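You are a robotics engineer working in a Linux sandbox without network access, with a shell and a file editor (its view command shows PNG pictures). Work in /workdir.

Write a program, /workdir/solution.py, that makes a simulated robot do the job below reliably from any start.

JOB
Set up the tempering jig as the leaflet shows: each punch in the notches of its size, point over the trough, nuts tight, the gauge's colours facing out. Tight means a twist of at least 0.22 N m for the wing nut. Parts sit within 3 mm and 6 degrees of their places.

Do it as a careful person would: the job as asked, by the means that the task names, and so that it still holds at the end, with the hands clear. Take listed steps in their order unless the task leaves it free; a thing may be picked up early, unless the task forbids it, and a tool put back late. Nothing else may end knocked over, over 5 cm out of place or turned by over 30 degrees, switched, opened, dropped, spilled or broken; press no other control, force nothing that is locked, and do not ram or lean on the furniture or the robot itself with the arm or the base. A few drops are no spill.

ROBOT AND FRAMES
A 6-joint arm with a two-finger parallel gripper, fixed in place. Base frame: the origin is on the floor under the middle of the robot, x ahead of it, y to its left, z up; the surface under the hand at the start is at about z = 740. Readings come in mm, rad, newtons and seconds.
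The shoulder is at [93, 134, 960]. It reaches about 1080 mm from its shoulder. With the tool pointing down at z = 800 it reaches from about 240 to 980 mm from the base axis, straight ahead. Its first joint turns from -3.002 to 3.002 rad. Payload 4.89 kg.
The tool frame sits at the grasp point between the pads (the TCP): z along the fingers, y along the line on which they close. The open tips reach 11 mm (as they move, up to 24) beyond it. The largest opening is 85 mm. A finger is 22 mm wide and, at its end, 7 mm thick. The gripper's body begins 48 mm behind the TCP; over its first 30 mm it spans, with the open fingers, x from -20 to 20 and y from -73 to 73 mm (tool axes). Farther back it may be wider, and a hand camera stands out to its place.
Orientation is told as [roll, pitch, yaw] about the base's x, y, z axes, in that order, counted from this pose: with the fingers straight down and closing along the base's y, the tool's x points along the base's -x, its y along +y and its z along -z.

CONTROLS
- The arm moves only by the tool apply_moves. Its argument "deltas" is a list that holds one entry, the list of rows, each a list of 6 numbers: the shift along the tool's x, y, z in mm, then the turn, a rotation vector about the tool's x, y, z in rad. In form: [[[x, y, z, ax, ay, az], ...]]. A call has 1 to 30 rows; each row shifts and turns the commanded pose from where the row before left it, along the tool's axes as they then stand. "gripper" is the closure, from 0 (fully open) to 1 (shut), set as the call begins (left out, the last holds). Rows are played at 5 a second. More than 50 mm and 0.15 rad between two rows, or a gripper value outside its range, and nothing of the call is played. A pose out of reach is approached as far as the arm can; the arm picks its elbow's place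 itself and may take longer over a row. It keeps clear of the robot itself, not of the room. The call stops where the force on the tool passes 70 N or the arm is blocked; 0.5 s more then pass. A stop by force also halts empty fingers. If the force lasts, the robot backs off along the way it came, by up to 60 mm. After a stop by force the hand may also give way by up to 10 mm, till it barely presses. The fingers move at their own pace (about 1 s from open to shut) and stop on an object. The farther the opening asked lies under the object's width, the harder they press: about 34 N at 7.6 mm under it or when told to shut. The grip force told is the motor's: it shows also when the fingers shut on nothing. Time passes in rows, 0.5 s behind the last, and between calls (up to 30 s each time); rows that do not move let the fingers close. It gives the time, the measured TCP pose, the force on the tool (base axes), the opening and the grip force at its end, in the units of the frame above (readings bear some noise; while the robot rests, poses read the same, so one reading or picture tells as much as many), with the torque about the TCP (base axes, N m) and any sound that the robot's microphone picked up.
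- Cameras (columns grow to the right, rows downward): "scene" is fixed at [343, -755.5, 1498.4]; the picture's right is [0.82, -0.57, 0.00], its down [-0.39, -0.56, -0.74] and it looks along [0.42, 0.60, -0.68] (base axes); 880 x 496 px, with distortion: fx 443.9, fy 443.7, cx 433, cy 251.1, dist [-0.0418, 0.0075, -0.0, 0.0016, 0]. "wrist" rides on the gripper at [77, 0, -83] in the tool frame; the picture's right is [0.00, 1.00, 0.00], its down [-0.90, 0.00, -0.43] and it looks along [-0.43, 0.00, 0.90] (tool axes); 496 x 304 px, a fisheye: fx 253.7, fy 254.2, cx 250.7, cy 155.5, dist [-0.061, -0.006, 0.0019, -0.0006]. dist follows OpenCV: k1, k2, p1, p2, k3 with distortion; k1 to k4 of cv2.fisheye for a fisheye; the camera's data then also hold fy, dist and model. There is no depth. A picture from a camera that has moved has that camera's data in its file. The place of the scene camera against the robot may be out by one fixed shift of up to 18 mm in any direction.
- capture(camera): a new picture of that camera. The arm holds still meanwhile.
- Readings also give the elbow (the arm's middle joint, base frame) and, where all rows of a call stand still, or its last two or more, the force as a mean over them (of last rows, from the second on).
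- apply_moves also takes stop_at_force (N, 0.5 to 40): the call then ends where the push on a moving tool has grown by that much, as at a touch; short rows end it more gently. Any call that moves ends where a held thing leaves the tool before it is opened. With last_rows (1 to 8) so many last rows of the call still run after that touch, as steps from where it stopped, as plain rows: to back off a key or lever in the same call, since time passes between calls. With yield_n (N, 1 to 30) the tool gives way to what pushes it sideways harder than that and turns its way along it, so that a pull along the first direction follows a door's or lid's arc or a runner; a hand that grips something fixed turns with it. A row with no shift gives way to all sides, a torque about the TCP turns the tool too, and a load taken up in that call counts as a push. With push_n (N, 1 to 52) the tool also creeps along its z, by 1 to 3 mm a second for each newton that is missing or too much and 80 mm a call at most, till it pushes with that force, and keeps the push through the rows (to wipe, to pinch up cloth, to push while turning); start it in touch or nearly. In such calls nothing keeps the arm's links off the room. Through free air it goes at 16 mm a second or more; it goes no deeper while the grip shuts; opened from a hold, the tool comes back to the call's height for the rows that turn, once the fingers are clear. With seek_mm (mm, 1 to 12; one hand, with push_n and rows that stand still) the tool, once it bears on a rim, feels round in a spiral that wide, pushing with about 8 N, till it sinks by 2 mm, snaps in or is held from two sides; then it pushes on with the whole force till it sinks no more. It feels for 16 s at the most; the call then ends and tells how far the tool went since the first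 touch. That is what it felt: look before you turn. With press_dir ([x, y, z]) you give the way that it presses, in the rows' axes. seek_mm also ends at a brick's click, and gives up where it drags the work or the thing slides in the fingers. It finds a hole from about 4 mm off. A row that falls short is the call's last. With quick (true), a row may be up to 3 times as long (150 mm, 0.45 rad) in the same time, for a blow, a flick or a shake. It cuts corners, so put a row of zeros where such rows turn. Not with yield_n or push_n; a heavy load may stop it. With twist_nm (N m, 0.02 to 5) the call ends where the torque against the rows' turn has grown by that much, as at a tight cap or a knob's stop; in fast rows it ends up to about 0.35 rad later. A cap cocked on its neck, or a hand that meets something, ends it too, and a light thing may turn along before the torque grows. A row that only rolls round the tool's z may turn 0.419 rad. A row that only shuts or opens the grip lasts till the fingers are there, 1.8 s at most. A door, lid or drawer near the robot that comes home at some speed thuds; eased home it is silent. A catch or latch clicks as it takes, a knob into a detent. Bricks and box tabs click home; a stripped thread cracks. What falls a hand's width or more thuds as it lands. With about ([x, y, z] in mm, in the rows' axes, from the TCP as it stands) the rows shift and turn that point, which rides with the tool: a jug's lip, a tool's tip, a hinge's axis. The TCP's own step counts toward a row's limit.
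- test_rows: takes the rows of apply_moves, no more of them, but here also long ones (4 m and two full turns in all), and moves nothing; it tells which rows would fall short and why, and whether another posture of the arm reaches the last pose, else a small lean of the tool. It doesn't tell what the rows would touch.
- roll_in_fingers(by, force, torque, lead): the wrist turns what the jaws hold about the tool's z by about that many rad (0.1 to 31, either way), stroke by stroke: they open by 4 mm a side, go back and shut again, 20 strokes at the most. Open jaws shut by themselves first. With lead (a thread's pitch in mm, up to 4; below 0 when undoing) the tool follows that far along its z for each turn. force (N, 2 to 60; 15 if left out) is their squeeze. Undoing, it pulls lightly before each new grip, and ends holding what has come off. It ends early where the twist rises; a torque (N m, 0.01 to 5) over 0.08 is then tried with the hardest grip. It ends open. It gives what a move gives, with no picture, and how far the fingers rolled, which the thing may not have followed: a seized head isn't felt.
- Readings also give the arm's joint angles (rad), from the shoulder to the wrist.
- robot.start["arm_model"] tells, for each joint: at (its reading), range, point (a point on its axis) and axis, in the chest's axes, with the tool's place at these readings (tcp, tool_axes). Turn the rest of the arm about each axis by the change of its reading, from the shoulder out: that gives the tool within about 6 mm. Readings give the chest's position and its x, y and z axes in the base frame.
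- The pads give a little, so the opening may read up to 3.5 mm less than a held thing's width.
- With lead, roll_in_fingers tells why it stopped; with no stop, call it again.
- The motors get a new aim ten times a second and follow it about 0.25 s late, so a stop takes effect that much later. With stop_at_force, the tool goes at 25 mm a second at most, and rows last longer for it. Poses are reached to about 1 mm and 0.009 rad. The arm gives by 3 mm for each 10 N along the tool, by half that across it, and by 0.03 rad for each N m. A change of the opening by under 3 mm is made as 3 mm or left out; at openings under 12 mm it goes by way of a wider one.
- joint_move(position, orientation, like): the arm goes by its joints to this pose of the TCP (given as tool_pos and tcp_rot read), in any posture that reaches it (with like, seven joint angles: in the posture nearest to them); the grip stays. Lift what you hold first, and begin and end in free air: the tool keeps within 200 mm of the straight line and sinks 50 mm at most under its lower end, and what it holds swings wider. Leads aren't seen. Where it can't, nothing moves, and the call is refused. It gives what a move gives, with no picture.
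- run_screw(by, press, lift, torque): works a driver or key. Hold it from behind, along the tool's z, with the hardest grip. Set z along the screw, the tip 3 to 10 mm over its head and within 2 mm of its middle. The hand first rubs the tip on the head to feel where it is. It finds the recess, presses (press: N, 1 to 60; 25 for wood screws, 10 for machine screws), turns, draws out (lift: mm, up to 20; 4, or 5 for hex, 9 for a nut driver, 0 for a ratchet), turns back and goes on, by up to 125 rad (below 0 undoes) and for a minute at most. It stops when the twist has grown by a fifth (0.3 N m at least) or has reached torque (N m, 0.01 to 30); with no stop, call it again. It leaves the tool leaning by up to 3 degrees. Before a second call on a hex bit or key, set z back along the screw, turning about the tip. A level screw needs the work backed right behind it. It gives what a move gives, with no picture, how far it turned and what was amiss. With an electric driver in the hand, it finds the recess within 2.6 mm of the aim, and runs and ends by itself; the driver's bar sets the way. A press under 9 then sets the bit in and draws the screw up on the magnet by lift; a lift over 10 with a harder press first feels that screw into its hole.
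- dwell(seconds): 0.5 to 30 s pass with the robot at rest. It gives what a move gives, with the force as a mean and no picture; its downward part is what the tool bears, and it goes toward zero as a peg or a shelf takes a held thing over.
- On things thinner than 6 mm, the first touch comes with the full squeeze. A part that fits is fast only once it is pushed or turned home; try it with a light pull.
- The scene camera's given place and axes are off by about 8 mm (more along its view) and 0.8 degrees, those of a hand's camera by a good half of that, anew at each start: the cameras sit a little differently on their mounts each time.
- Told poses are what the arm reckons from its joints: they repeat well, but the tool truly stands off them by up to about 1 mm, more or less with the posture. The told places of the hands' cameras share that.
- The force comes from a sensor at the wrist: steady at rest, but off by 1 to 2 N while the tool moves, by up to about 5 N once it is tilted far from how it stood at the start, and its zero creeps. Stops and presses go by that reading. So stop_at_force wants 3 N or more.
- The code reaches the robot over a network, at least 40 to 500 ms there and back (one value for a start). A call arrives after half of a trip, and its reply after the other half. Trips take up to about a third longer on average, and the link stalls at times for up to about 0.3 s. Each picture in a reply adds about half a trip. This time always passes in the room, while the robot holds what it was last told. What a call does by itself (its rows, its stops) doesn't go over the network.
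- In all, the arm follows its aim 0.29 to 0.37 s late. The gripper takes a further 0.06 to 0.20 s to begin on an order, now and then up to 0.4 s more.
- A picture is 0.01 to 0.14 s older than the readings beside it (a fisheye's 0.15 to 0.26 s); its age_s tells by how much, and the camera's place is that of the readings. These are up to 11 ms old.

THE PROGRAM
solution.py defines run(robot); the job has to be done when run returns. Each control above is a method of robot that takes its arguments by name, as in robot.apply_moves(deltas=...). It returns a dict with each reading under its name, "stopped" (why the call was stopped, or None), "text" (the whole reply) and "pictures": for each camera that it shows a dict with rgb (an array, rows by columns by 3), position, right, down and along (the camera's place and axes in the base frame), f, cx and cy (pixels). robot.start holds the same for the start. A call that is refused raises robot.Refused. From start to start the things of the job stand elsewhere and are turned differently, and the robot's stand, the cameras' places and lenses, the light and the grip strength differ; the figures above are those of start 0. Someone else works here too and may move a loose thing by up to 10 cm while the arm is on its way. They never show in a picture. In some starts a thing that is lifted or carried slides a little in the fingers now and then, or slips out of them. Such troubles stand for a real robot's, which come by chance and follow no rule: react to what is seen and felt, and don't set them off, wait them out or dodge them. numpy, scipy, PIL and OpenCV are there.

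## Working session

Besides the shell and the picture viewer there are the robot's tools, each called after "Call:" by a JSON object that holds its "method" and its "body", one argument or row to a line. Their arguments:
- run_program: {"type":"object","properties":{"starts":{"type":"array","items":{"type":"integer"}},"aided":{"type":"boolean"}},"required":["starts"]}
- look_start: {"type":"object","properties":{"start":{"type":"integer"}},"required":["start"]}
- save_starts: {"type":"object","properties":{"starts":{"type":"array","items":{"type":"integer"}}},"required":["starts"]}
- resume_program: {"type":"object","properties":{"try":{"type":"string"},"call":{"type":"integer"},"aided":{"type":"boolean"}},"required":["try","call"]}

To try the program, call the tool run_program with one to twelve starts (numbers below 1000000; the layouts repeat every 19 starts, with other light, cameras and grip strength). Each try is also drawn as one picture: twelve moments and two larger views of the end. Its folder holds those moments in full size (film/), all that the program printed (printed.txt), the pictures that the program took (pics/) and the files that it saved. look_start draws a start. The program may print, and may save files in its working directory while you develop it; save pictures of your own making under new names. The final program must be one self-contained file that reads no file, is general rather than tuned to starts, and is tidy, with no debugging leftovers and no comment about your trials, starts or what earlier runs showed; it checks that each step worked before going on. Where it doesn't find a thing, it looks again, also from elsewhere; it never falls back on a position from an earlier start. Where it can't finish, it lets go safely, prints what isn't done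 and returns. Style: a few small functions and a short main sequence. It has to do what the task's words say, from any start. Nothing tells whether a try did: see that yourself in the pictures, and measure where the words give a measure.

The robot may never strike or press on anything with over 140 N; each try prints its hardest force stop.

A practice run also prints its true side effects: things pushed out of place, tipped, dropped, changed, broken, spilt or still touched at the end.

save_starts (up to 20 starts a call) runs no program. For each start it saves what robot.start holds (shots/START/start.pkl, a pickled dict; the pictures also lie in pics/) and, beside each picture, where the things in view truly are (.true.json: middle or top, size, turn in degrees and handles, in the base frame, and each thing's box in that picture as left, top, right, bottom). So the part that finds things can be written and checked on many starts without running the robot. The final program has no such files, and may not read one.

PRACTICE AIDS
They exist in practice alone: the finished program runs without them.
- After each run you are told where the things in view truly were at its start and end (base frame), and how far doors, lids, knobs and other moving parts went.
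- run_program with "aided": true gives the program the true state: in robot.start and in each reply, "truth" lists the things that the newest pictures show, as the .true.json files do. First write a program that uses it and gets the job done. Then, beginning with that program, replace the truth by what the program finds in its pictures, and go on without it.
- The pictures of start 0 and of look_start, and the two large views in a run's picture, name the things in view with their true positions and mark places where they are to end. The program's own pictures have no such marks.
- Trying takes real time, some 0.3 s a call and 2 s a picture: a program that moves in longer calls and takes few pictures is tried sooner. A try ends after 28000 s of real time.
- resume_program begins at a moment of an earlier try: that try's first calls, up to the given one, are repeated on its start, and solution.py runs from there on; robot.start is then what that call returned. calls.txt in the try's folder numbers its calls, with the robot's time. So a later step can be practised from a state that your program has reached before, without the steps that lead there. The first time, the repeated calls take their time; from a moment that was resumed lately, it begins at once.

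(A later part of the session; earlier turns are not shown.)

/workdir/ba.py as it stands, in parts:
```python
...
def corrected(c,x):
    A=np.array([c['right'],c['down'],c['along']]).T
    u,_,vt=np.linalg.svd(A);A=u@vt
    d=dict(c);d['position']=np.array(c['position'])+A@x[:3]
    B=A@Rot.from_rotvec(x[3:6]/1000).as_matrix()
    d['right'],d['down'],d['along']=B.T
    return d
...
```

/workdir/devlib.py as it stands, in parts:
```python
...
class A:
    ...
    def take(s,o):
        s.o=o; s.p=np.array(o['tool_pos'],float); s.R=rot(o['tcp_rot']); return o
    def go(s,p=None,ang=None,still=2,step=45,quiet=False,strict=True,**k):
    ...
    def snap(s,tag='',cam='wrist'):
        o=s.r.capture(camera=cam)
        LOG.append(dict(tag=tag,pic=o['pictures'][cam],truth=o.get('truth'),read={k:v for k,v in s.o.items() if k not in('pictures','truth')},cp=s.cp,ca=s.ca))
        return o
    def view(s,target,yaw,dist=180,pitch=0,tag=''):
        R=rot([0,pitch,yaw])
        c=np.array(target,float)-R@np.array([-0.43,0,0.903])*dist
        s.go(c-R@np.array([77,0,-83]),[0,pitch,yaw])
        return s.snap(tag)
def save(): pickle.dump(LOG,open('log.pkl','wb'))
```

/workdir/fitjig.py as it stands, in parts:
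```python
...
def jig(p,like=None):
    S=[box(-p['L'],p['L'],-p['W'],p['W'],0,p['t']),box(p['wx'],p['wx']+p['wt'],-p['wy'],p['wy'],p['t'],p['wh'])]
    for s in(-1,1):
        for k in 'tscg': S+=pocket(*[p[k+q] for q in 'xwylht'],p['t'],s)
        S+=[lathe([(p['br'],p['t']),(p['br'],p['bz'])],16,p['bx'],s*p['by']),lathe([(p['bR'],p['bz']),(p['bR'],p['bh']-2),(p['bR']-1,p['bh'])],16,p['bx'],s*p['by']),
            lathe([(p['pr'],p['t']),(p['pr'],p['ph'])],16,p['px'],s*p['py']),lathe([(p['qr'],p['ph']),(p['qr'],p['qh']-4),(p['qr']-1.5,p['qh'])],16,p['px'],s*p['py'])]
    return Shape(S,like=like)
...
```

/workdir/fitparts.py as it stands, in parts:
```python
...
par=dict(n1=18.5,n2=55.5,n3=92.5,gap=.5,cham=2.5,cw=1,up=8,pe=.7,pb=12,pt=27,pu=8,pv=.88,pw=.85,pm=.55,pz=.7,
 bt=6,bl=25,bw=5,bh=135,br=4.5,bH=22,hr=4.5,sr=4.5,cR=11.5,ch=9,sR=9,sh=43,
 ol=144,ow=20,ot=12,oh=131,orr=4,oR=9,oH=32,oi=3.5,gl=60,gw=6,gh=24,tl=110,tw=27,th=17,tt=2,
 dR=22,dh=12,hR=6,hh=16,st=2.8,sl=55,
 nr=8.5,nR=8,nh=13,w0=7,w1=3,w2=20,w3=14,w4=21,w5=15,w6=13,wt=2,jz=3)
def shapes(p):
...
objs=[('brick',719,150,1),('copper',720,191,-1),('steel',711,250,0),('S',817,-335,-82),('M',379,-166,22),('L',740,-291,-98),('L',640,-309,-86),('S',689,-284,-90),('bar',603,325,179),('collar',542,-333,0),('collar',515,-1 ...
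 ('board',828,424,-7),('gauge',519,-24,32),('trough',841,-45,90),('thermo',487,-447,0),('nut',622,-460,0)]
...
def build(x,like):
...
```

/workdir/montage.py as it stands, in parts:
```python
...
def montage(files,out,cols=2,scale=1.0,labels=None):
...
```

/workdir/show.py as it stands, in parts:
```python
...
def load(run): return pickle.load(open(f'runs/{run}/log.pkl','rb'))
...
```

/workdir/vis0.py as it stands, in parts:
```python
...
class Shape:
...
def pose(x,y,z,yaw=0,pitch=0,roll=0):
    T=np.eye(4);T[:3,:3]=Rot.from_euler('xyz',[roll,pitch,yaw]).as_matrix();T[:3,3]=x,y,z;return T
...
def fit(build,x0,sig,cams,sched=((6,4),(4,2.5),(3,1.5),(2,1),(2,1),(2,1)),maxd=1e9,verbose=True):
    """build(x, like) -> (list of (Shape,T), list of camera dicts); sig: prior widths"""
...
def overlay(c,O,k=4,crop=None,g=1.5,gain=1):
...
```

View /workdir/tmp/a.png

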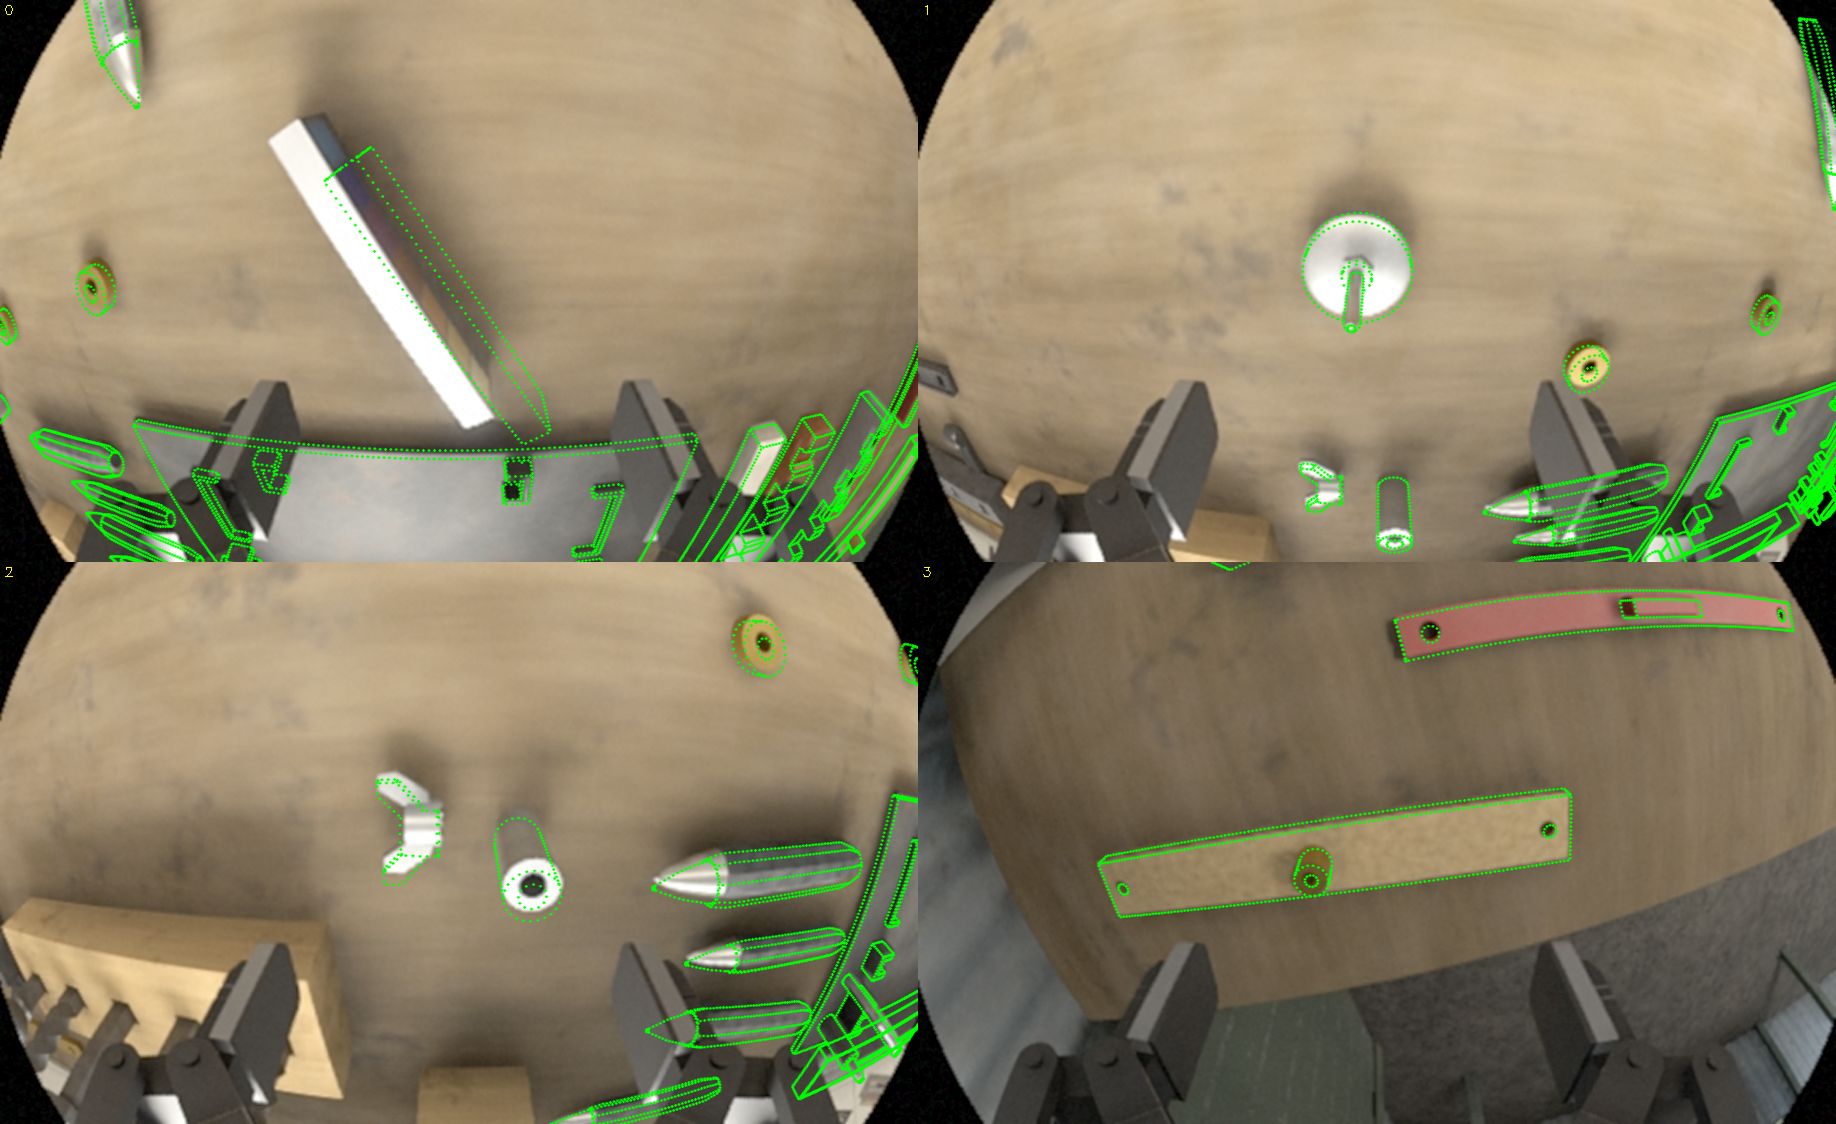

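```bash
cd /workdir; cat > tmp/f3.py <<'E'
import sys;sys.path.insert(0,'.')
from fitparts import *
import fitparts as F
x=np.load('tmp/px.npy');O,C=build(x,None);o=9+len(keys)+len(jk);Q=x[o:].reshape(-1,6).copy()
Q[13,:2]=507,-43
free=dict(brick=[],copper='n1 n2 n3 gap cham cw up'.split(),steel='n1 n2 n3 gap cham cw up'.split(),bar='bt bl bw bh br'.split(),collar=['hr','cR'],sleeve=['sr','sR'],board='ol ow ot oh orr oR oH oi'.split(),gauge='gl gw gh'.split(),trough=['tt'],thermo='dR dh hR hh st sl'.split(),nut='nr nR nh w0 w1 w2 w3 w4 w5 w6 wt'.split())
for k in 'SML': free[k]='pe pb pt pu pv pw pm pz'.split()
res=[];ims=[]
for k,ob in enumerate(objs):
    fk=free[ob[0]]
    cs=[c for c in C if np.linalg.norm(c['position']-Q[k,:3])<330]
    def b(y,like):
        p={**par,**dict(zip(fk,y[6:]))};T=pose(*y[:3],*(y[3:6]/100))
        if ob[0]=='nut': T=T@pose(0,0,0,np.pi/2,0,0)@pose(0,0,0,0,0,np.pi/2)
        return [(Shape(*shapes(p)[ob[0]],like=like and like[0],step=2.5 if ob[0]!='nut' else 1),T)],cs
    y=np.r_[Q[k],[par[q] for q in fk]];sig=np.r_[5,5,0,5,0,0,np.zeros(len(fk))]
    y,sd=fit(b,y,sig,None,verbose=False,sched=((10,6),(6,4),(4,2.5),(3,1.5)))
    sig=np.r_[5,5,2 if ob[0] not in('thermo','gauge','board') else 0,5,20*(ob[0]=='nut'),20*(ob[0]=='nut'),[.15 if abs(par[q])<1.1 and q!='gap' else 2 for q in fk]]
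    y,sd=fit(b,y,sig,None,verbose=False,sched=((4,2.5),(3,1.5),(3,1.5),(2,1),(2,1),(2,1),(2,.7)))
    print(ob,len(cs),y[:3],y[3:6]/100/D,{q:round(float(v),2) for q,v in zip(fk,y[6:])});res.append(y)
    if ob[0] in('gauge','thermo','nut'):
        OO,_=b(y,None)
        for c in sorted(cs,key=lambda c:np.linalg.norm(c['position']-y[:3]))[:3]: ims.append(overlay(c,OO,8 if ob[0]!='gauge' else 2.5,(y[:3]+[0,0,10*(ob[0]!='nut')],600,560),g=1))
montage(ims,'tmp/a.png',3);pickle.dump(res,open('tmp/res.pkl','wb'))
E
time python3 tmp/f3.py
```

```text
('brick', 719, 150, 1) 19 [718.23 151.06 735.86] [1.6 0.  0. ] {}
('copper', 720, 191, -1) 16 [720.1  191.13 737.4 ] [-0.61  0.    0.  ] {'n1': 18.95, 'n2': 57.01, 'n3': 95.35, 'gap': 1.06, 'cham': 3.15, 'cw': 0.5, 'up': 6.96}
('steel', 711, 250, 0) 15 [709.04 250.77 736.8 ] [-0.17  0.    0.  ] {'n1': 19.14, 'n2': 57.08, 'n3': 94.9, 'gap': 0.88, 'cham': 0.93, 'cw': 0.87, 'up': 8.1}
('S', 817, -335, -82) 8 [ 817.68 -335.98  736.51] [-81.81   0.     0.  ] {'pe': 0.68, 'pb': 12.01, 'pt': 27.75, 'pu': 7.93, 'pv': 0.86, 'pw': 0.9, 'pm': 0.64, 'pz': 0.69}
('M', 379, -166, 22) 15 [ 376.2  -165.08  737.77] [21.89  0.    0.  ] {'pe': 0.47, 'pb': 13.88, 'pt': 27.89, 'pu': 8.03, 'pv': 0.88, 'pw': 0.94, 'pm': 0.68, 'pz': 0.73}
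('L', 740, -291, -98) 18 [ 740.27 -288.43  735.57] [-98.43   0.     0.  ] {'pe': 0.66, 'pb': 12.8, 'pt': 28.64, 'pu': 7.88, 'pv': 0.88, 'pw': 0.84, 'pm': 0.7, 'pz': 0.77}
('L', 640, -309, -86) 21 [ 637.39 -308.55  738.87] [-86.33   0.     0.  ] {'pe': 0.57, 'pb': 12.46, 'pt': 28.96, 'pu': 8.22, 'pv': 0.94, 'pw': 0.87, 'pm': 0.6, 'pz': 0.73}
('S', 689, -284, -90) 20 [ 688.38 -283.75  736.54] [-90.07   0.     0.  ] {'pe': 0.67, 'pb': 12.03, 'pt': 27.77, 'pu': 8.36, 'pv': 0.91, 'pw': 0.94, 'pm': 0.56, 'pz': 0.7}
('bar', 603, 325, 179) 12 [602.73 325.47 738.67] [179.1   0.    0. ] {'bt': 6.2, 'bl': 23.96, 'bw': 4.43, 'bh': 135.17, 'br': 3.85}
('collar', 542, -333, 0) 20 [ 539.26 -332.83  737.75] [-0.77  0.    0.  ] {'hr': 3.65, 'cR': 11.43}
('collar', 515, -197, 0) 25 [ 512.64 -197.23  737.06] [-0.31  0.    0.  ] {'hr': 3.43, 'cR': 11.48}
('sleeve', 628, -430, 0) 14 [ 625.17 -429.95  738.22] [0.21 0.   0.  ] {'sr': 3.94, 'sR': 9.29}
('board', 828, 424, -7) 4 [830.75 425.17 740.  ] [-6.99  0.    0.  ] {'ol': 147.94, 'ow': 20.71, 'ot': 5.1, 'oh': 134.44, 'orr': 3.94, 'oR': 9.89, 'oH': 25.95, 'oi': 3.15}
('gauge', 519, -24, 32) 27 [506.92 -43.04 740.  ] [28.77  0.    0.  ] {'gl': 60.04, 'gw': 6.31, 'gh': 25.19}
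('trough', 841, -45, 90) 15 [839.46 -44.73 736.29] [89.89  0.    0.  ] {'tt': 2.01}
('thermo', 487, -447, 0) 12 [ 487.33 -447.46  740.  ] [0.2 0.  0. ] {'dR': 22.31, 'dh': 5.66, 'hR': 4.36, 'hh': 15.62, 'st': 2.58, 'sl': 52.91}
('nut', 622, -460, 0) 11 [ 620.31 -458.9   746.92] [-92.61   0.28  -3.64] {'nr': 7.46, 'nR': 8.68, 'nh': 12.64, 'w0': 8.0, 'w1': -0.36, 'w2': 20.12, 'w3': 12.6, 'w4': 22.89, 'w5': 14.96, 'w6': 14.32, 'wt': 0.14}
real	0m8.748s
user	0m8.295s
sys	0m0.779s
```

View /workdir/tmp/a.png

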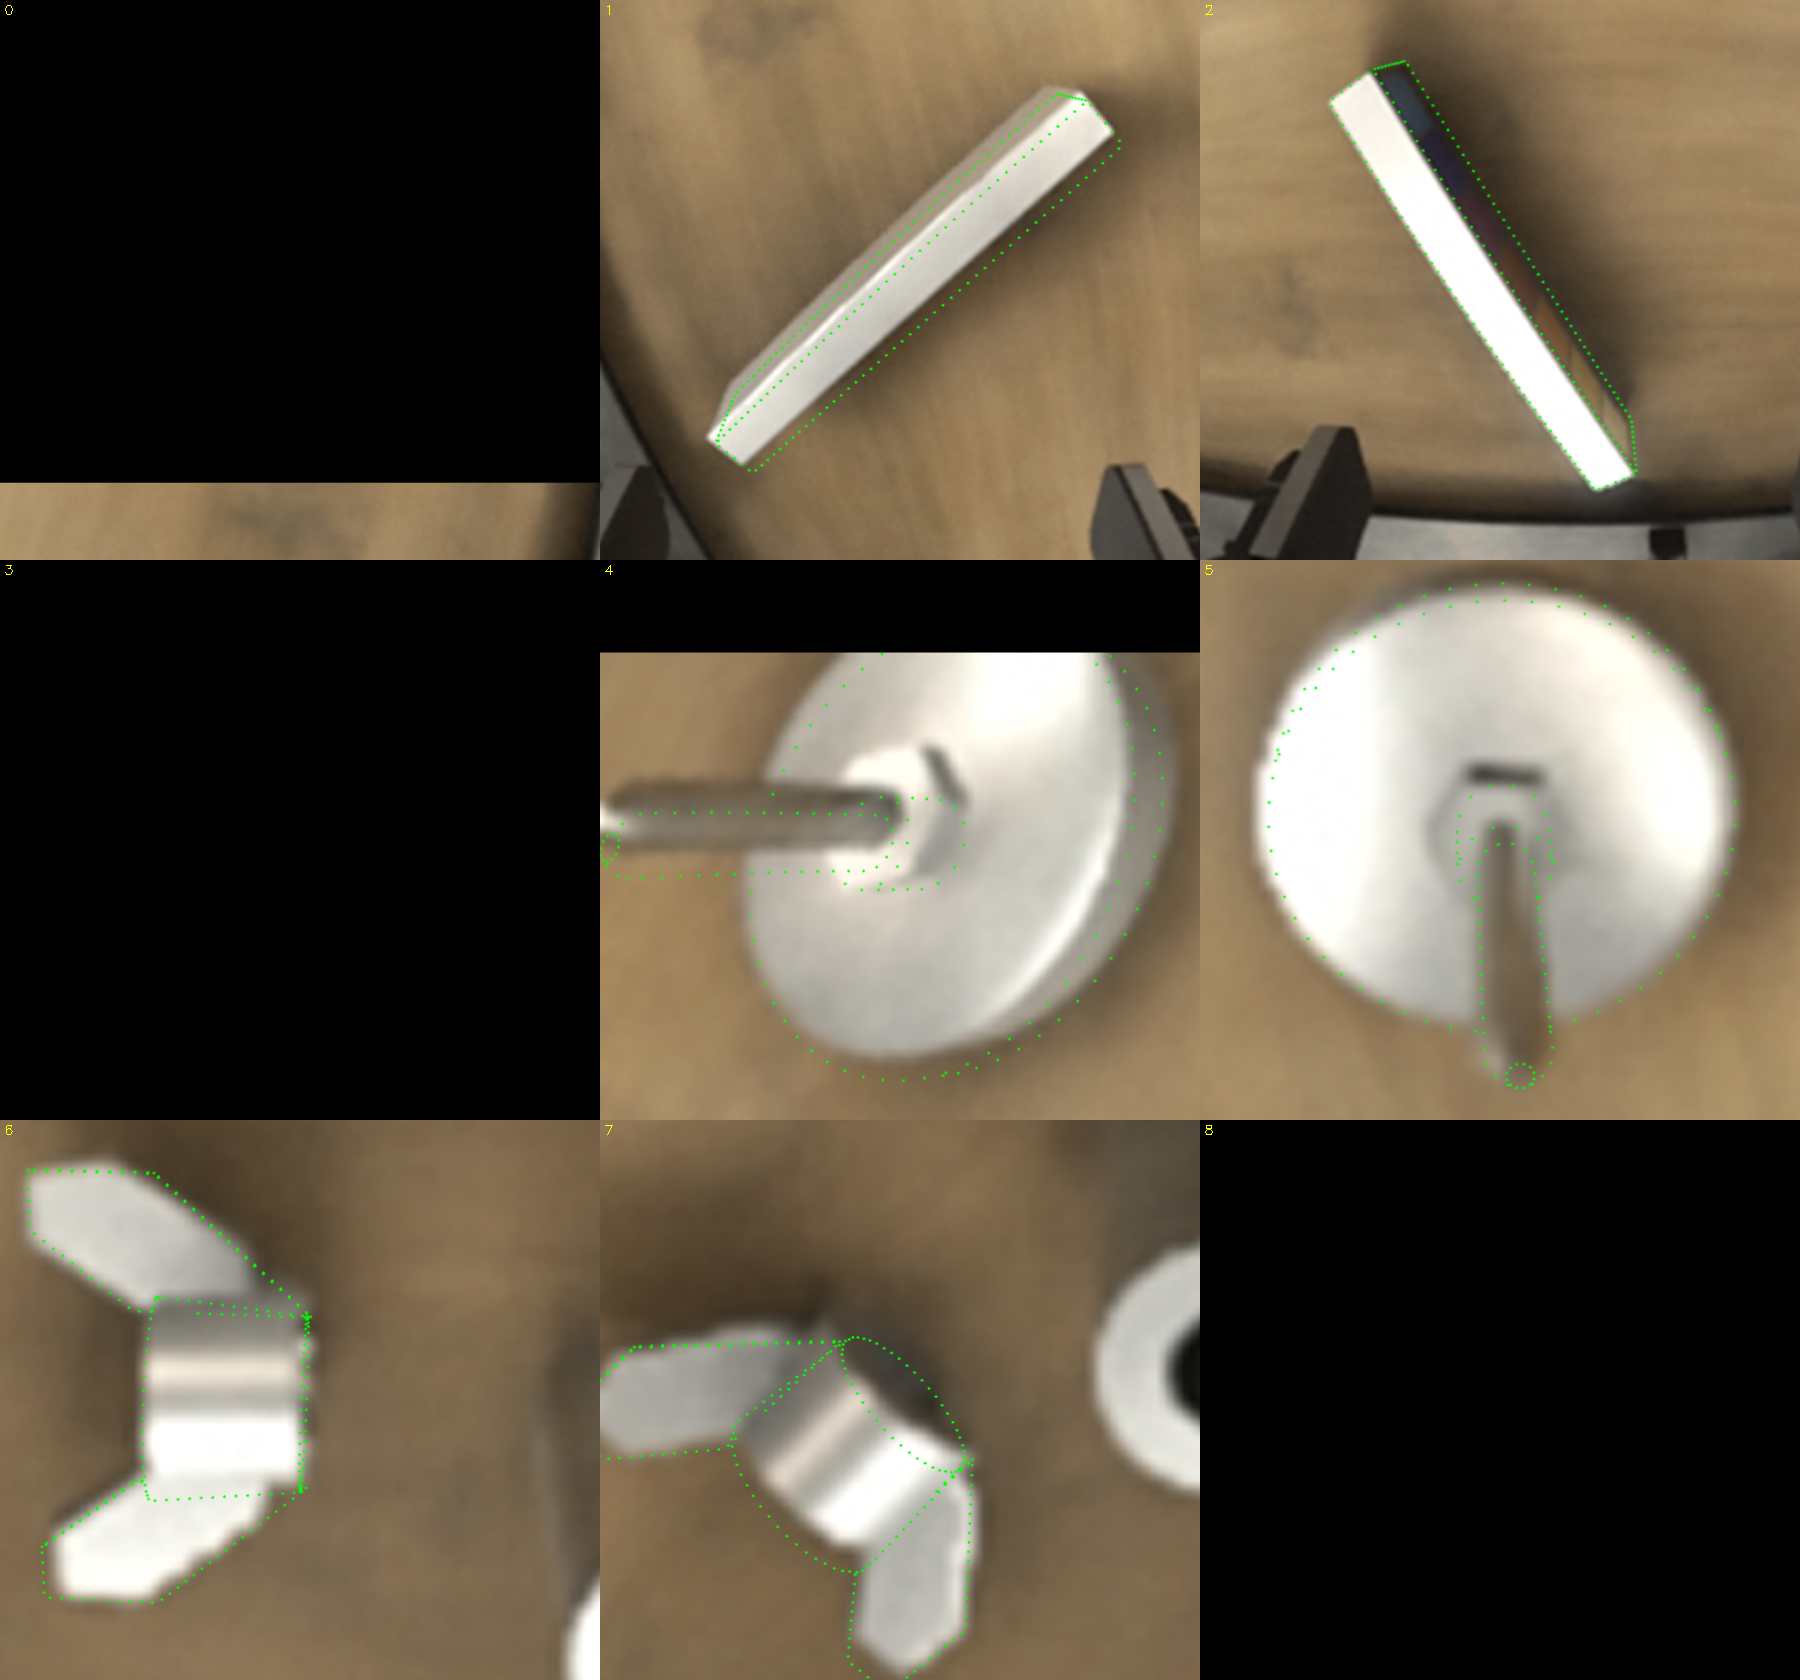

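```bash
cd /workdir; cat > tmp/f4.py <<'E'
import sys;sys.path.insert(0,'.')
from fitparts import *
j=np.load('tmp/jigx2.npy');jp=dict(zip(jk,j[9:]));jp.update(tt=3,tw=27.6,ty=110.6)
for k in 'th sh ch gh wh bh bz ph qh t'.split(): jp[k]+=3
cal=j[:6].copy();cal[:3]+=3*np.array([0,.43,-.9])
Q=np.array([r[:6] for r in pickle.load(open('tmp/res.pkl','rb'))]);Q[:,2]=740;Q[:,0]+=1;Q[-1,2]=748
P={k:dict(par) for k in 'brick copper steel S M L bar collar sleeve board gauge trough thermo nut'.split()}
for p in P.values(): p.update(n1=19,n2=57,n3=95,gap=.7,pt=28,dh=9)
def TT(name,y):
    T=pose(*y[:3],*(y[3:6]/100))
    return T@pose(0,0,0,np.pi/2,0,0)@pose(0,0,0,0,0,np.pi/2) if name=='nut' else T
free=dict(brick=[],copper='n1 n2 n3 gap cham cw up'.split(),steel='n1 n2 n3 gap cham cw up'.split(),bar='bt bl bw bh br'.split(),collar=['hr','cR'],sleeve=['sr','sR'],board='ol ow ot oh orr oR oH oi'.split(),gauge='gl gw gh'.split(),trough=['tt','tl','tw','th'],thermo='dR dh hR hh st sl'.split(),nut='nr nR nh w0 w1 w2 w3 w4 w5 w6'.split())
for k in 'SML': free[k]='pe pb pt pu pv pw pm pz'.split()
jpose=j[6:9].copy()
for it in range(3):
    use=[k for k,o in enumerate(objs) if o[0] in('brick','copper','steel','S','M','L','bar','collar','sleeve')]
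    SH=[J.jig(jp)]+[Shape(*shapes(P[objs[k][0]])[objs[k][0]]) for k in use]
    def b(y,like):
        return [(SH[0],pose(y[6],y[7],740+y[9],y[8]/1000))]+[(S,pose(q[0],q[1],740,q[2]/100)) for S,q in zip(SH[1:],y[10:].reshape(-1,3))],[corrected(l['pic'],y[:6]) for l in L]
    y=np.r_[cal,jpose,0,Q[use][:,[0,1,3]].ravel()]
    y,sd=fit(b,y,np.full(len(y),5.),None,maxd=300,verbose=False,sched=((4,2.5),(3,1.5),(2,1),(2,1)))
    cal=y[:6];jpose=y[6:9];print('cal',cal,jpose,y[9]);Q[np.ix_(use,[0,1,3])]=y[10:].reshape(-1,3)
    C=[corrected(l['pic'],cal) for l in L];ims=[]
    def b(y,like): return [(J.jig(dict(zip(jk,y[3:])),like and like[0]),pose(y[0],y[1],740,y[2]/1000))],[C[i] for i in J.idx]
    y=np.r_[jpose,[jp[k] for k in jk]];sig=np.r_[2,2,2,[0 if k in('L','W','tt') else 2 for k in jk]]
    y,sd=fit(b,y,sig,None,maxd=400,verbose=False,sched=((3,1.5),(2,1),(2,1),(2,.7)));jp=dict(zip(jk,y[3:]));jpose=y[:3]
    if it==2: print(jpose,{k:round(float(v),2) for k,v in jp.items()})
    for k,ob in enumerate(objs):
        n=ob[0];fk=free[n]
        cs=[c for c in C if np.linalg.norm(c['position']-Q[k,:3])<330]
        def b(y,like): return [(Shape(*shapes({**P[n],**dict(zip(fk,y[6:]))})[n],like=like and like[0],step=2.5 if n!='nut' else 1),TT(n,y))],cs
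        y=np.r_[Q[k],[P[n][q] for q in fk]]
        y,sd=fit(b,y,np.r_[5,5,0,5,0,0,np.zeros(len(fk))],None,verbose=False,sched=((6,4),(4,2.5)))
        sig=np.r_[5,5,2*(n=='nut'),5,20*(n=='nut'),20*(n=='nut'),[.15 if abs(par[q])<1.1 and q!='gap' else 2 for q in fk]]
        y,sd=fit(b,y,sig,None,verbose=False,sched=((4,2.5),(3,1.5),(2,1),(2,1),(2,.7)));Q[k]=y[:6];P[n].update(zip(fk,y[6:]))
        if it==2:
            print(ob,len(cs),y[:3],y[3:6]/100/D,{q:round(float(v),2) for q,v in zip(fk,y[6:])})
            if n in('gauge','thermo','nut'):
                for i in dict(gauge=(17,18,19),thermo=(26,27,30),nut=(29,30,27))[n]: ims.append(overlay(C[i],b(y,None)[0],8 if n!='gauge' else 2.5,(y[:3]+[0,0,10*(n!='nut')],600,500),g=1))
montage(ims,'tmp/a.png',3);pickle.dump((cal,jpose,jp,Q,P),open('tmp/res2.pkl','wb'));np.save('runs/005_start0/cal.npy',cal)
E
time python3 tmp/f4.py
```

```text
cal [ 2.36 -2.2   3.53  4.05  4.95  5.71] [696.65 -54.72  -0.59] 1.1640802217800228
cal [ 2.41 -2.27  3.56  3.65  4.67  5.57] [696.71 -54.74  -0.55] 0.0799648866205038
cal [ 2.42 -2.27  3.56  3.64  4.67  5.6 ] [696.72 -54.74  -0.55] 0.08200480112315241
[696.75 -54.79  -0.55] {'t': 9.44, 'L': 100.0, 'W': 150.0, 'tx': -42.34, 'tw': 28.04, 'ty': 111.42, 'tl': 12.62, 'th': 14.76, 'tt': 3.0, 'sx': 12.52, 'sw': 5.85, 'sy': 115.5, 'sl': 11.64, 'sh': 25.9, 'st': 4.14, 'cx': 56.47, 'cw': 10.41, 'cy': 115.52, 'cl': 11.68, 'ch': 33.95, 'ct': 4.09, 'gx': -87.62, 'gw': 6.62, 'gy': 60.63, 'gl': 7.68, 'gh': 19.22, 'gt': 3.72, 'wx': 87.16, 'wt': 4.12, 'wy': 114.77, 'wh': 50.66, 'bx': 29.44, 'by': 135.03, 'br': 3.96, 'bh': 89.09, 'bz': 63.46, 'bR': 4.21, 'px': 71.27, 'py': 131.01, 'pr': 7.72, 'ph': 54.24, 'qr': 3.42, 'qh': 75.15}
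('brick', 719, 150, 1) 19 [719.65 150.17 740.  ] [1.32 0.   0.  ] {}
('copper', 720, 191, -1) 16 [720.57 191.08 740.  ] [-0.56  0.    0.  ] {'n1': 18.95, 'n2': 57.08, 'n3': 95.06, 'gap': 0.85, 'cham': 6.02, 'cw': 0.28, 'up': 7.29}
('steel', 711, 250, 0) 14 [711.4  250.66 740.  ] [-0.02  0.    0.  ] {'n1': 19.05, 'n2': 57.14, 'n3': 95.1, 'gap': 0.85, 'cham': 4.17, 'cw': 0.39, 'up': 7.36}
('S', 817, -335, -82) 9 [ 817.2  -334.87  740.  ] [-81.74   0.     0.  ] {'pe': 0.55, 'pb': 10.16, 'pt': 28.88, 'pu': 7.67, 'pv': 0.9, 'pw': 0.93, 'pm': 0.67, 'pz': 0.78}
('M', 379, -166, 22) 14 [ 379.   -166.23  740.  ] [21.86  0.    0.  ] {'pe': 0.64, 'pb': 13.66, 'pt': 30.22, 'pu': 8.46, 'pv': 0.9, 'pw': 0.96, 'pm': 0.64, 'pz': 0.35}
('L', 740, -291, -98) 17 [ 739.73 -290.34  740.  ] [-98.33   0.     0.  ] {'pe': 0.63, 'pb': 12.49, 'pt': 26.94, 'pu': 12.88, 'pv': 0.85, 'pw': 0.87, 'pm': 0.59, 'pz': 0.39}
('L', 640, -309, -86) 21 [ 639.44 -308.8   740.  ] [-86.43   0.     0.  ] {'pe': 0.6, 'pb': 12.94, 'pt': 27.01, 'pu': 13.19, 'pv': 0.87, 'pw': 0.89, 'pm': 0.6, 'pz': 0.35}
('S', 689, -284, -90) 20 [ 688.99 -283.51  740.  ] [-90.1   0.    0. ] {'pe': 0.57, 'pb': 10.46, 'pt': 29.04, 'pu': 7.78, 'pv': 0.92, 'pw': 0.96, 'pm': 0.65, 'pz': 0.82}
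('bar', 603, 325, 179) 12 [603.72 325.46 740.  ] [179.03   0.     0.  ] {'bt': 7.23, 'bl': 24.31, 'bw': 4.82, 'bh': 135.2, 'br': 4.62}
('collar', 542, -333, 0) 20 [ 541.44 -332.86  740.  ] [0.04 0.   0.  ] {'hr': 3.75, 'cR': 11.47}
('collar', 515, -197, 0) 25 [ 514.4  -196.72  740.  ] [1.94 0.   0.  ] {'hr': 3.77, 'cR': 11.55}
('sleeve', 628, -430, 0) 14 [ 627.52 -430.13  740.  ] [0.43 0.   0.  ] {'sr': 3.91, 'sR': 9.2}
('board', 828, 424, -7) 4 [830.06 425.3  740.  ] [-6.99  0.    0.  ] {'ol': 144.87, 'ow': 20.26, 'ot': 11.98, 'oh': 131.7, 'orr': 3.85, 'oR': 9.72, 'oH': 32.16, 'oi': 3.06}
('gauge', 519, -24, 32) 26 [509.24 -43.47 740.  ] [28.84  0.    0.  ] {'gl': 59.95, 'gw': 6.02, 'gh': 27.43}
('trough', 841, -45, 90) 15 [841.23 -45.03 740.  ] [89.94  0.    0.  ] {'tt': 3.25, 'tl': 110.17, 'tw': 26.92, 'th': 16.07}
('thermo', 487, -447, 0) 12 [ 487.87 -447.25  740.  ] [1.59 0.   0.  ] {'dR': 22.12, 'dh': 10.28, 'hR': 6.46, 'hh': 17.89, 'st': 2.75, 'sl': 54.22}
('nut', 622, -460, 0) 11 [ 620.61 -459.02  748.1 ] [-89.09   0.39   0.85] {'nr': 8.01, 'nR': 8.12, 'nh': 12.66, 'w0': 8.38, 'w1': 0.56, 'w2': 19.45, 'w3': 13.96, 'w4': 21.89, 'w5': 13.07, 'w6': 14.99}
real	1m4.961s
user	1m39.517s
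sys	0m1.111s
```

View /workdir/tmp/a.png

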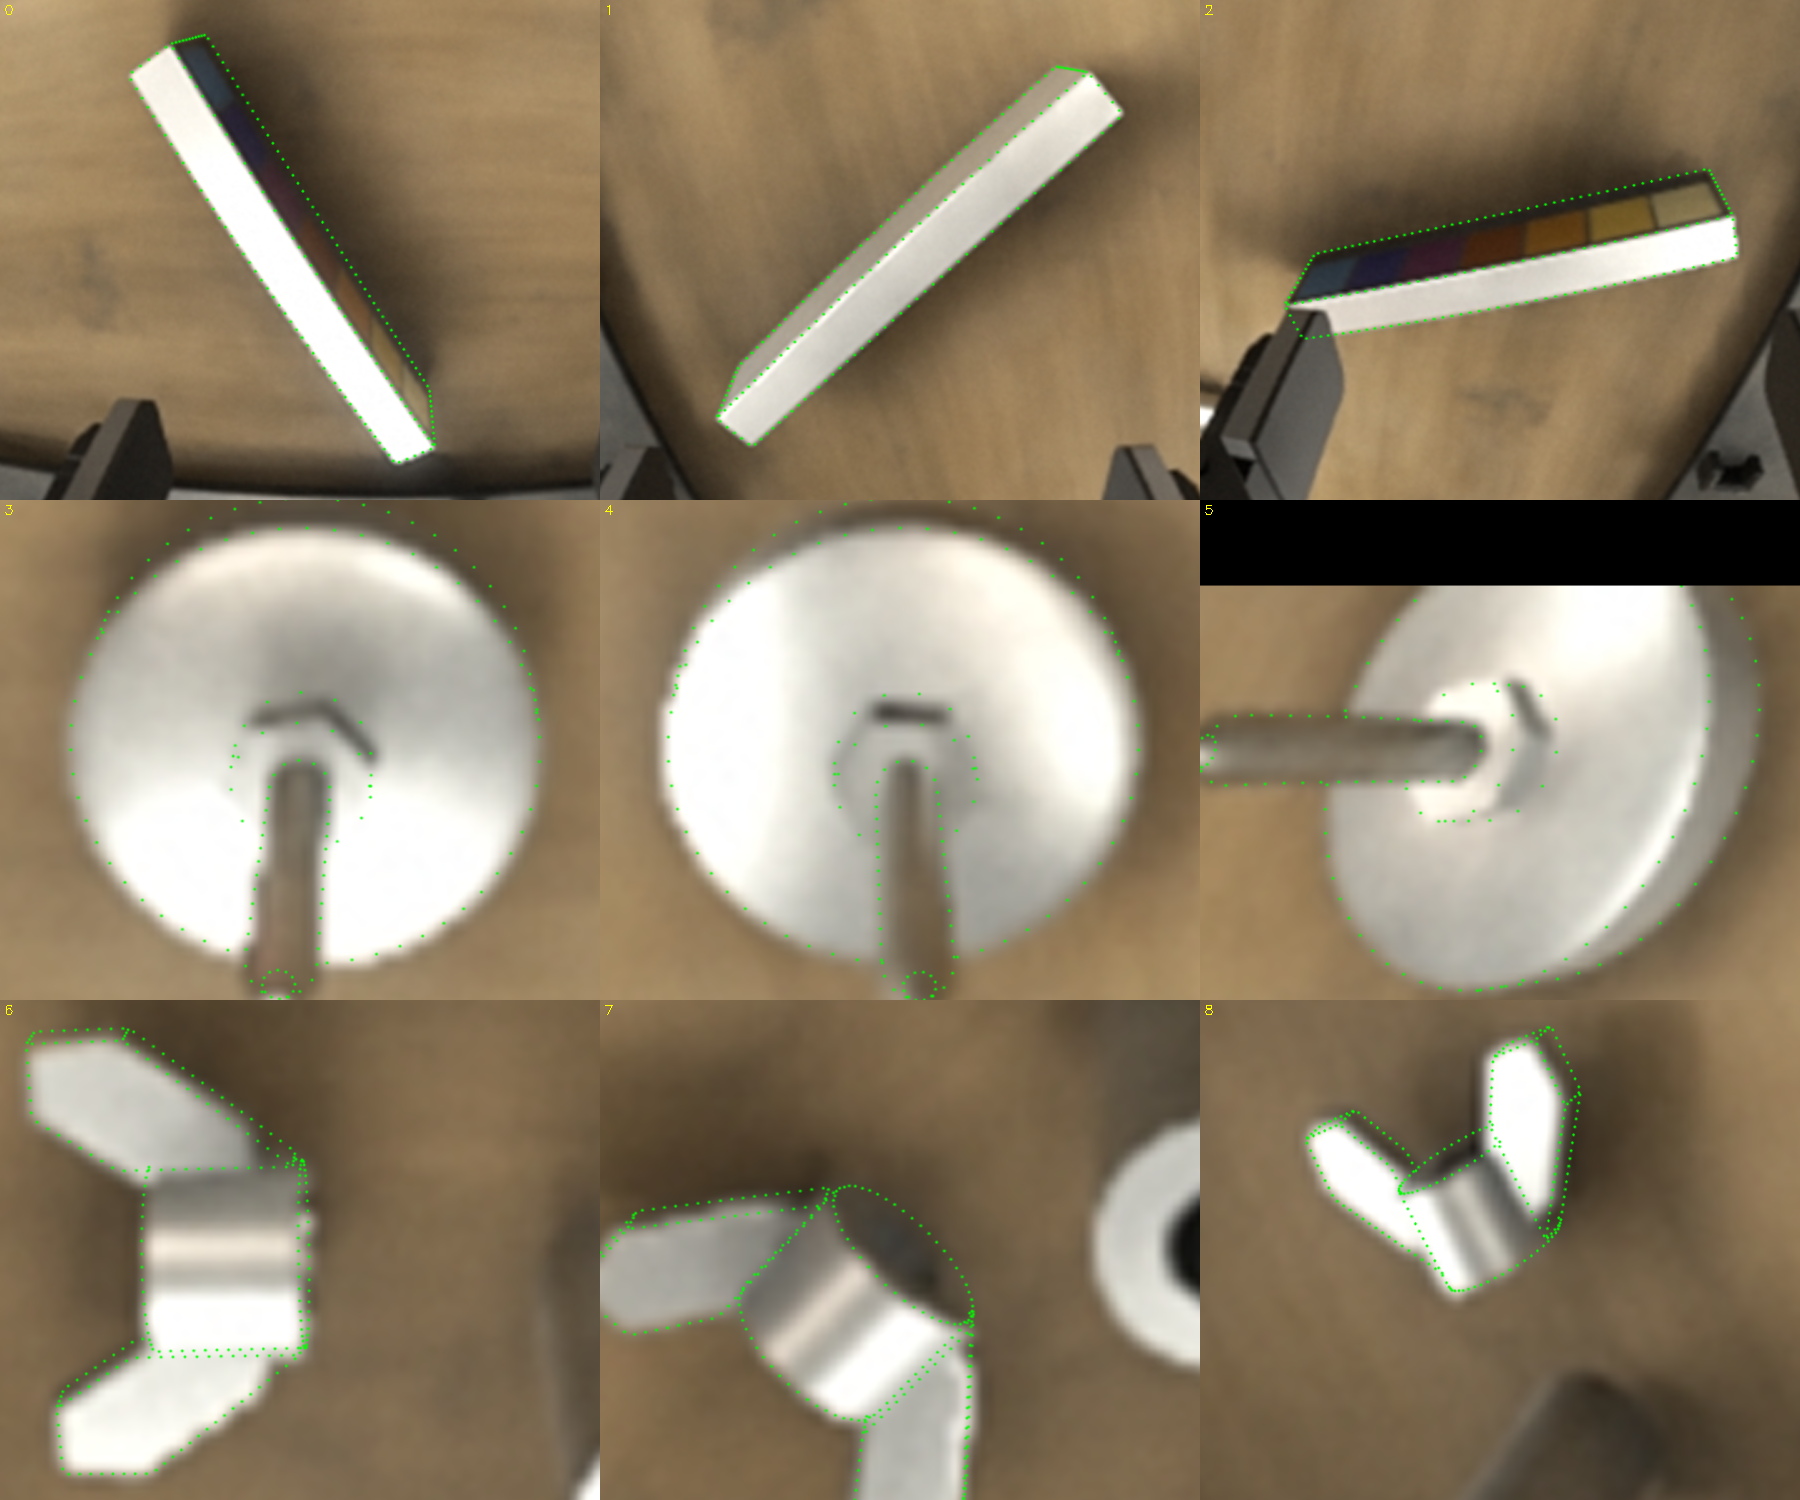

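```bash
cd /workdir
cat devlib.py > solution.py; cat >> solution.py <<'E'
def run(robot):
    a=A(robot)
    a.go([480,-300,1150])
    a.go([500,-470,1170],[0,0,0])
    # the scene camera looks along (0.42,0.6): show it the hand's flat side and its edge
    for yaw,g in ((0.96,0),(0.96,0.4),(0.96,0.75),(0.96,1),(-0.61,0.75),(-2.18,0.75),(-2.18,0.0)):
        a.go([500,-470,1170],[0,0,yaw],gripper=g,still=5)
        print(g,a.o['gripper_width'])
        a.snap('hand',cam='scene');a.snap('hand')
    a.go([500,-470,1170],[0,0,0])
    for t,yaw,d in (((730,-600,800),0,330),((730,-700,800),-0.5,330),((700,-560,800),-1.3,320),((800,-450,770),0,320),((650,-700,780),-1.3,340),((760,-500,780),0.7,330)):
        a.view(t,yaw,d,tag='rack')
    a.go([450,-330,1000],[0,0,0]);a.go([430,-330,790])
    for g in (0,0.2,0.4,0.6,0.8,1.0):
        a.go([430,-330,772],gripper=g,still=5)
        w=a.o['gripper_width']
        o=a.go([430,-330,745],stop_at_force=4,still=0,strict=False,quiet=True,step=2)
        o=a.take(robot.dwell(seconds=0.5))
        print('TOUCH',g,w,o['tool_pos'],o['wrist_force'],o.get('mean force'))
        a.go([430,-330,772])
    save()
E
```

```text
(no output)
```

Call:
{"method": "run_program", "body": {
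  "starts": [0]
}}

```text
start 0: the program crashed; ended at 46 s after 27 calls; force stops 0; side effects: none; picture: runs/006_start0/film.png
truly, at the start (base frame, mm): tempering jig base middle [695.0, -55.0, 784.0], turned -90.0 degrees; firebrick strip middle [718.0, 150.0, 748.0], turned 1.0 degrees; copper comb middle [719.0, 191.0, 749.0], turned -1.0 degrees; steel comb middle [710.0, 250.0, 757.0], turned 0.0 degrees; quench trough middle [840.0, -45.0, 748.0], turned -90.0 degrees; small hardened punch middle [816.0, -335.0, 748.0], turned -82.0 degrees; medium hardened punch middle [378.0, -166.0, 749.0], turned 22.0 degrees; large hardened punch middle [739.0, -291.0, 751.0], turned -98.0 degrees; large hardened punch middle [639.0, -309.0, 751.0], turned -86.0 degrees; medium hardened punch middle [955.0, -322.0, 749.0], turned 3.0 degrees; small hardened punch middle [688.0, -284.0, 748.0], turned -90.0 degrees; clamp bar middle [602.0, 325.0, 751.0], turned 179.0 degrees; spacer sleeve middle [985.0, -434.0, 762.0], turned 98.0 degrees; brass collar middle [541.0, -333.0, 744.0], turned 109.0 degrees; spacer sleeve middle [627.0, -430.0, 762.0], turned 41.0 degrees; brass collar middle [514.0, -197.0, 744.0], turned 161.0 degrees
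truly, at the end (base frame, mm): tempering jig base middle [695.0, -55.0, 784.0], turned -90.0 degrees; firebrick strip middle [718.0, 150.0, 748.0], turned 1.0 degrees; copper comb middle [719.0, 191.0, 749.0], turned -1.0 degrees; steel comb middle [710.0, 250.0, 757.0], turned 0.0 degrees; quench trough middle [840.0, -45.0, 748.0], turned -90.0 degrees; small hardened punch middle [816.0, -335.0, 748.0], turned -82.0 degrees; medium hardened punch middle [378.0, -166.0, 749.0], turned 22.0 degrees; large hardened punch middle [739.0, -291.0, 751.0], turned -98.0 degrees; large hardened punch middle [639.0, -309.0, 751.0], turned -86.0 degrees; medium hardened punch middle [955.0, -322.0, 749.0], turned 3.0 degrees; small hardened punch middle [688.0, -284.0, 748.0], turned -90.0 degrees; clamp bar middle [602.0, 325.0, 751.0], turned 179.0 degrees; brass collar middle [541.0, -333.0, 744.0], turned 109.0 degrees; spacer sleeve middle [627.0, -430.0, 762.0], turned 41.0 degrees; brass collar middle [514.0, -197.0, 744.0], turned 161.0 degrees; heat cover middle [828.0, 424.0, 756.0], turned 173.0 degrees
go [ 480. -300. 1150.] [-0. -0.  0.] err [0.2 0.  0.4] [-2.  2. -0.] None 2.8
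go [ 500. -470. 1170.] [0. 0. 0.] err [-0.6  0.   0.2] [-3.  0.  0.] None 5.0
go [ 500. -470. 1170.] [0.   0.   0.96] err [ 0.3 -0.3  0.3] [-2.  1.  0.] None 8.4
0 85.2
go [ 500. -470. 1170.] [0.   0.   0.96] err [ 0.3 -0.3  0.3] [-2.  1.  0.] None 12.3
0.4 51.2
go [ 500. -470. 1170.] [0.   0.   0.96] err [ 0.3 -0.3  0.3] [-2.  1.  0.] None 16.2
0.75 21.2
go [ 500. -470. 1170.] [0.   0.   0.96] err [ 0.3 -0.3  0.3] [-2.  1.  0.] None 20.3
1 0.0
go [ 500. -470. 1170.] [ 0.    0.   -0.61] err [ 0.3 -0.2  0.4] [-4.  0.  2.] None 25.9
0.75 20.8
go [ 500. -470. 1170.] [ 0.    0.   -2.18] err [ 0.3 -0.3  0.6] [-3.  5. -0.] None 31.5
0.75 20.8
go [ 500. -470. 1170.] [ 0.    0.   -2.18] err [ 0.3 -0.3  0.5] [-3.  5. -0.] None 35.6
0.0 85.2
go [ 500. -470. 1170.] [0. 0. 0.] err [0.4 0.  0.8] [-3. -2. -2.] None 41.4
go [ 665.1 -600.  1015. ] [0. 0. 0.] err [-0.1 -0.3  0.6] [-3. -2. -3.] None 44.0
go [ 673.  -668.9 1015. ] [ 0.   0.  -0.5] err [-5.7 42.1  0.6] [-11.  -4. 306.] None 45.9
time_s: 45.9
tool_pos: [667.3, -626.8, 1015.6]
tcp_rot: [-0.009, -0.007, -0.194]
wrist_force: [-0.4, 0.2, 0.0]
torque: [-0.03, -0.06, 0.0]
gripper_width: 85.2
grasp_force: 0.0
joint angles: [-0.955, 1.15, 0.0, 0.101, 1.262, 1.573, -0.761]
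elbow: [290.0, -313.0, 1133.9]
out of reach, approached as far as the arm can: row 2 (row 2: joint 3 at its end (1 is at the shoulder); short by 9.0 mm and 0.052 rad)
joints allow a turn about the tool's z of: [3.665, -2.269]
chest position: [0.0, -0.1, 960.2]
chest axes: [[1.0, 0.0, 0.0], [0.0, 1.0, 0.0], [0.0, 0.0, 1.0]]
Traceback (most recent call last):
  File "solution.py", line 53, in run
    a.view(t,yaw,d,tag='rack')
    ~~~~~~^^^^^^^^^^^^^^^^^^^^
  File "solution.py", line 39, in view
    s.go(c-R@np.array([77,0,-83]),[0,pitch,yaw])
    ~~~~^^^^^^^^^^^^^^^^^^^^^^^^^^^^^^^^^^^^^^^^
  File "solution.py", line 29, in go
    if strict: save(); raise RuntimeError('off')
                       ^^^^^^^^^^^^^^^^^^^^^^^^^
RuntimeError: off
```

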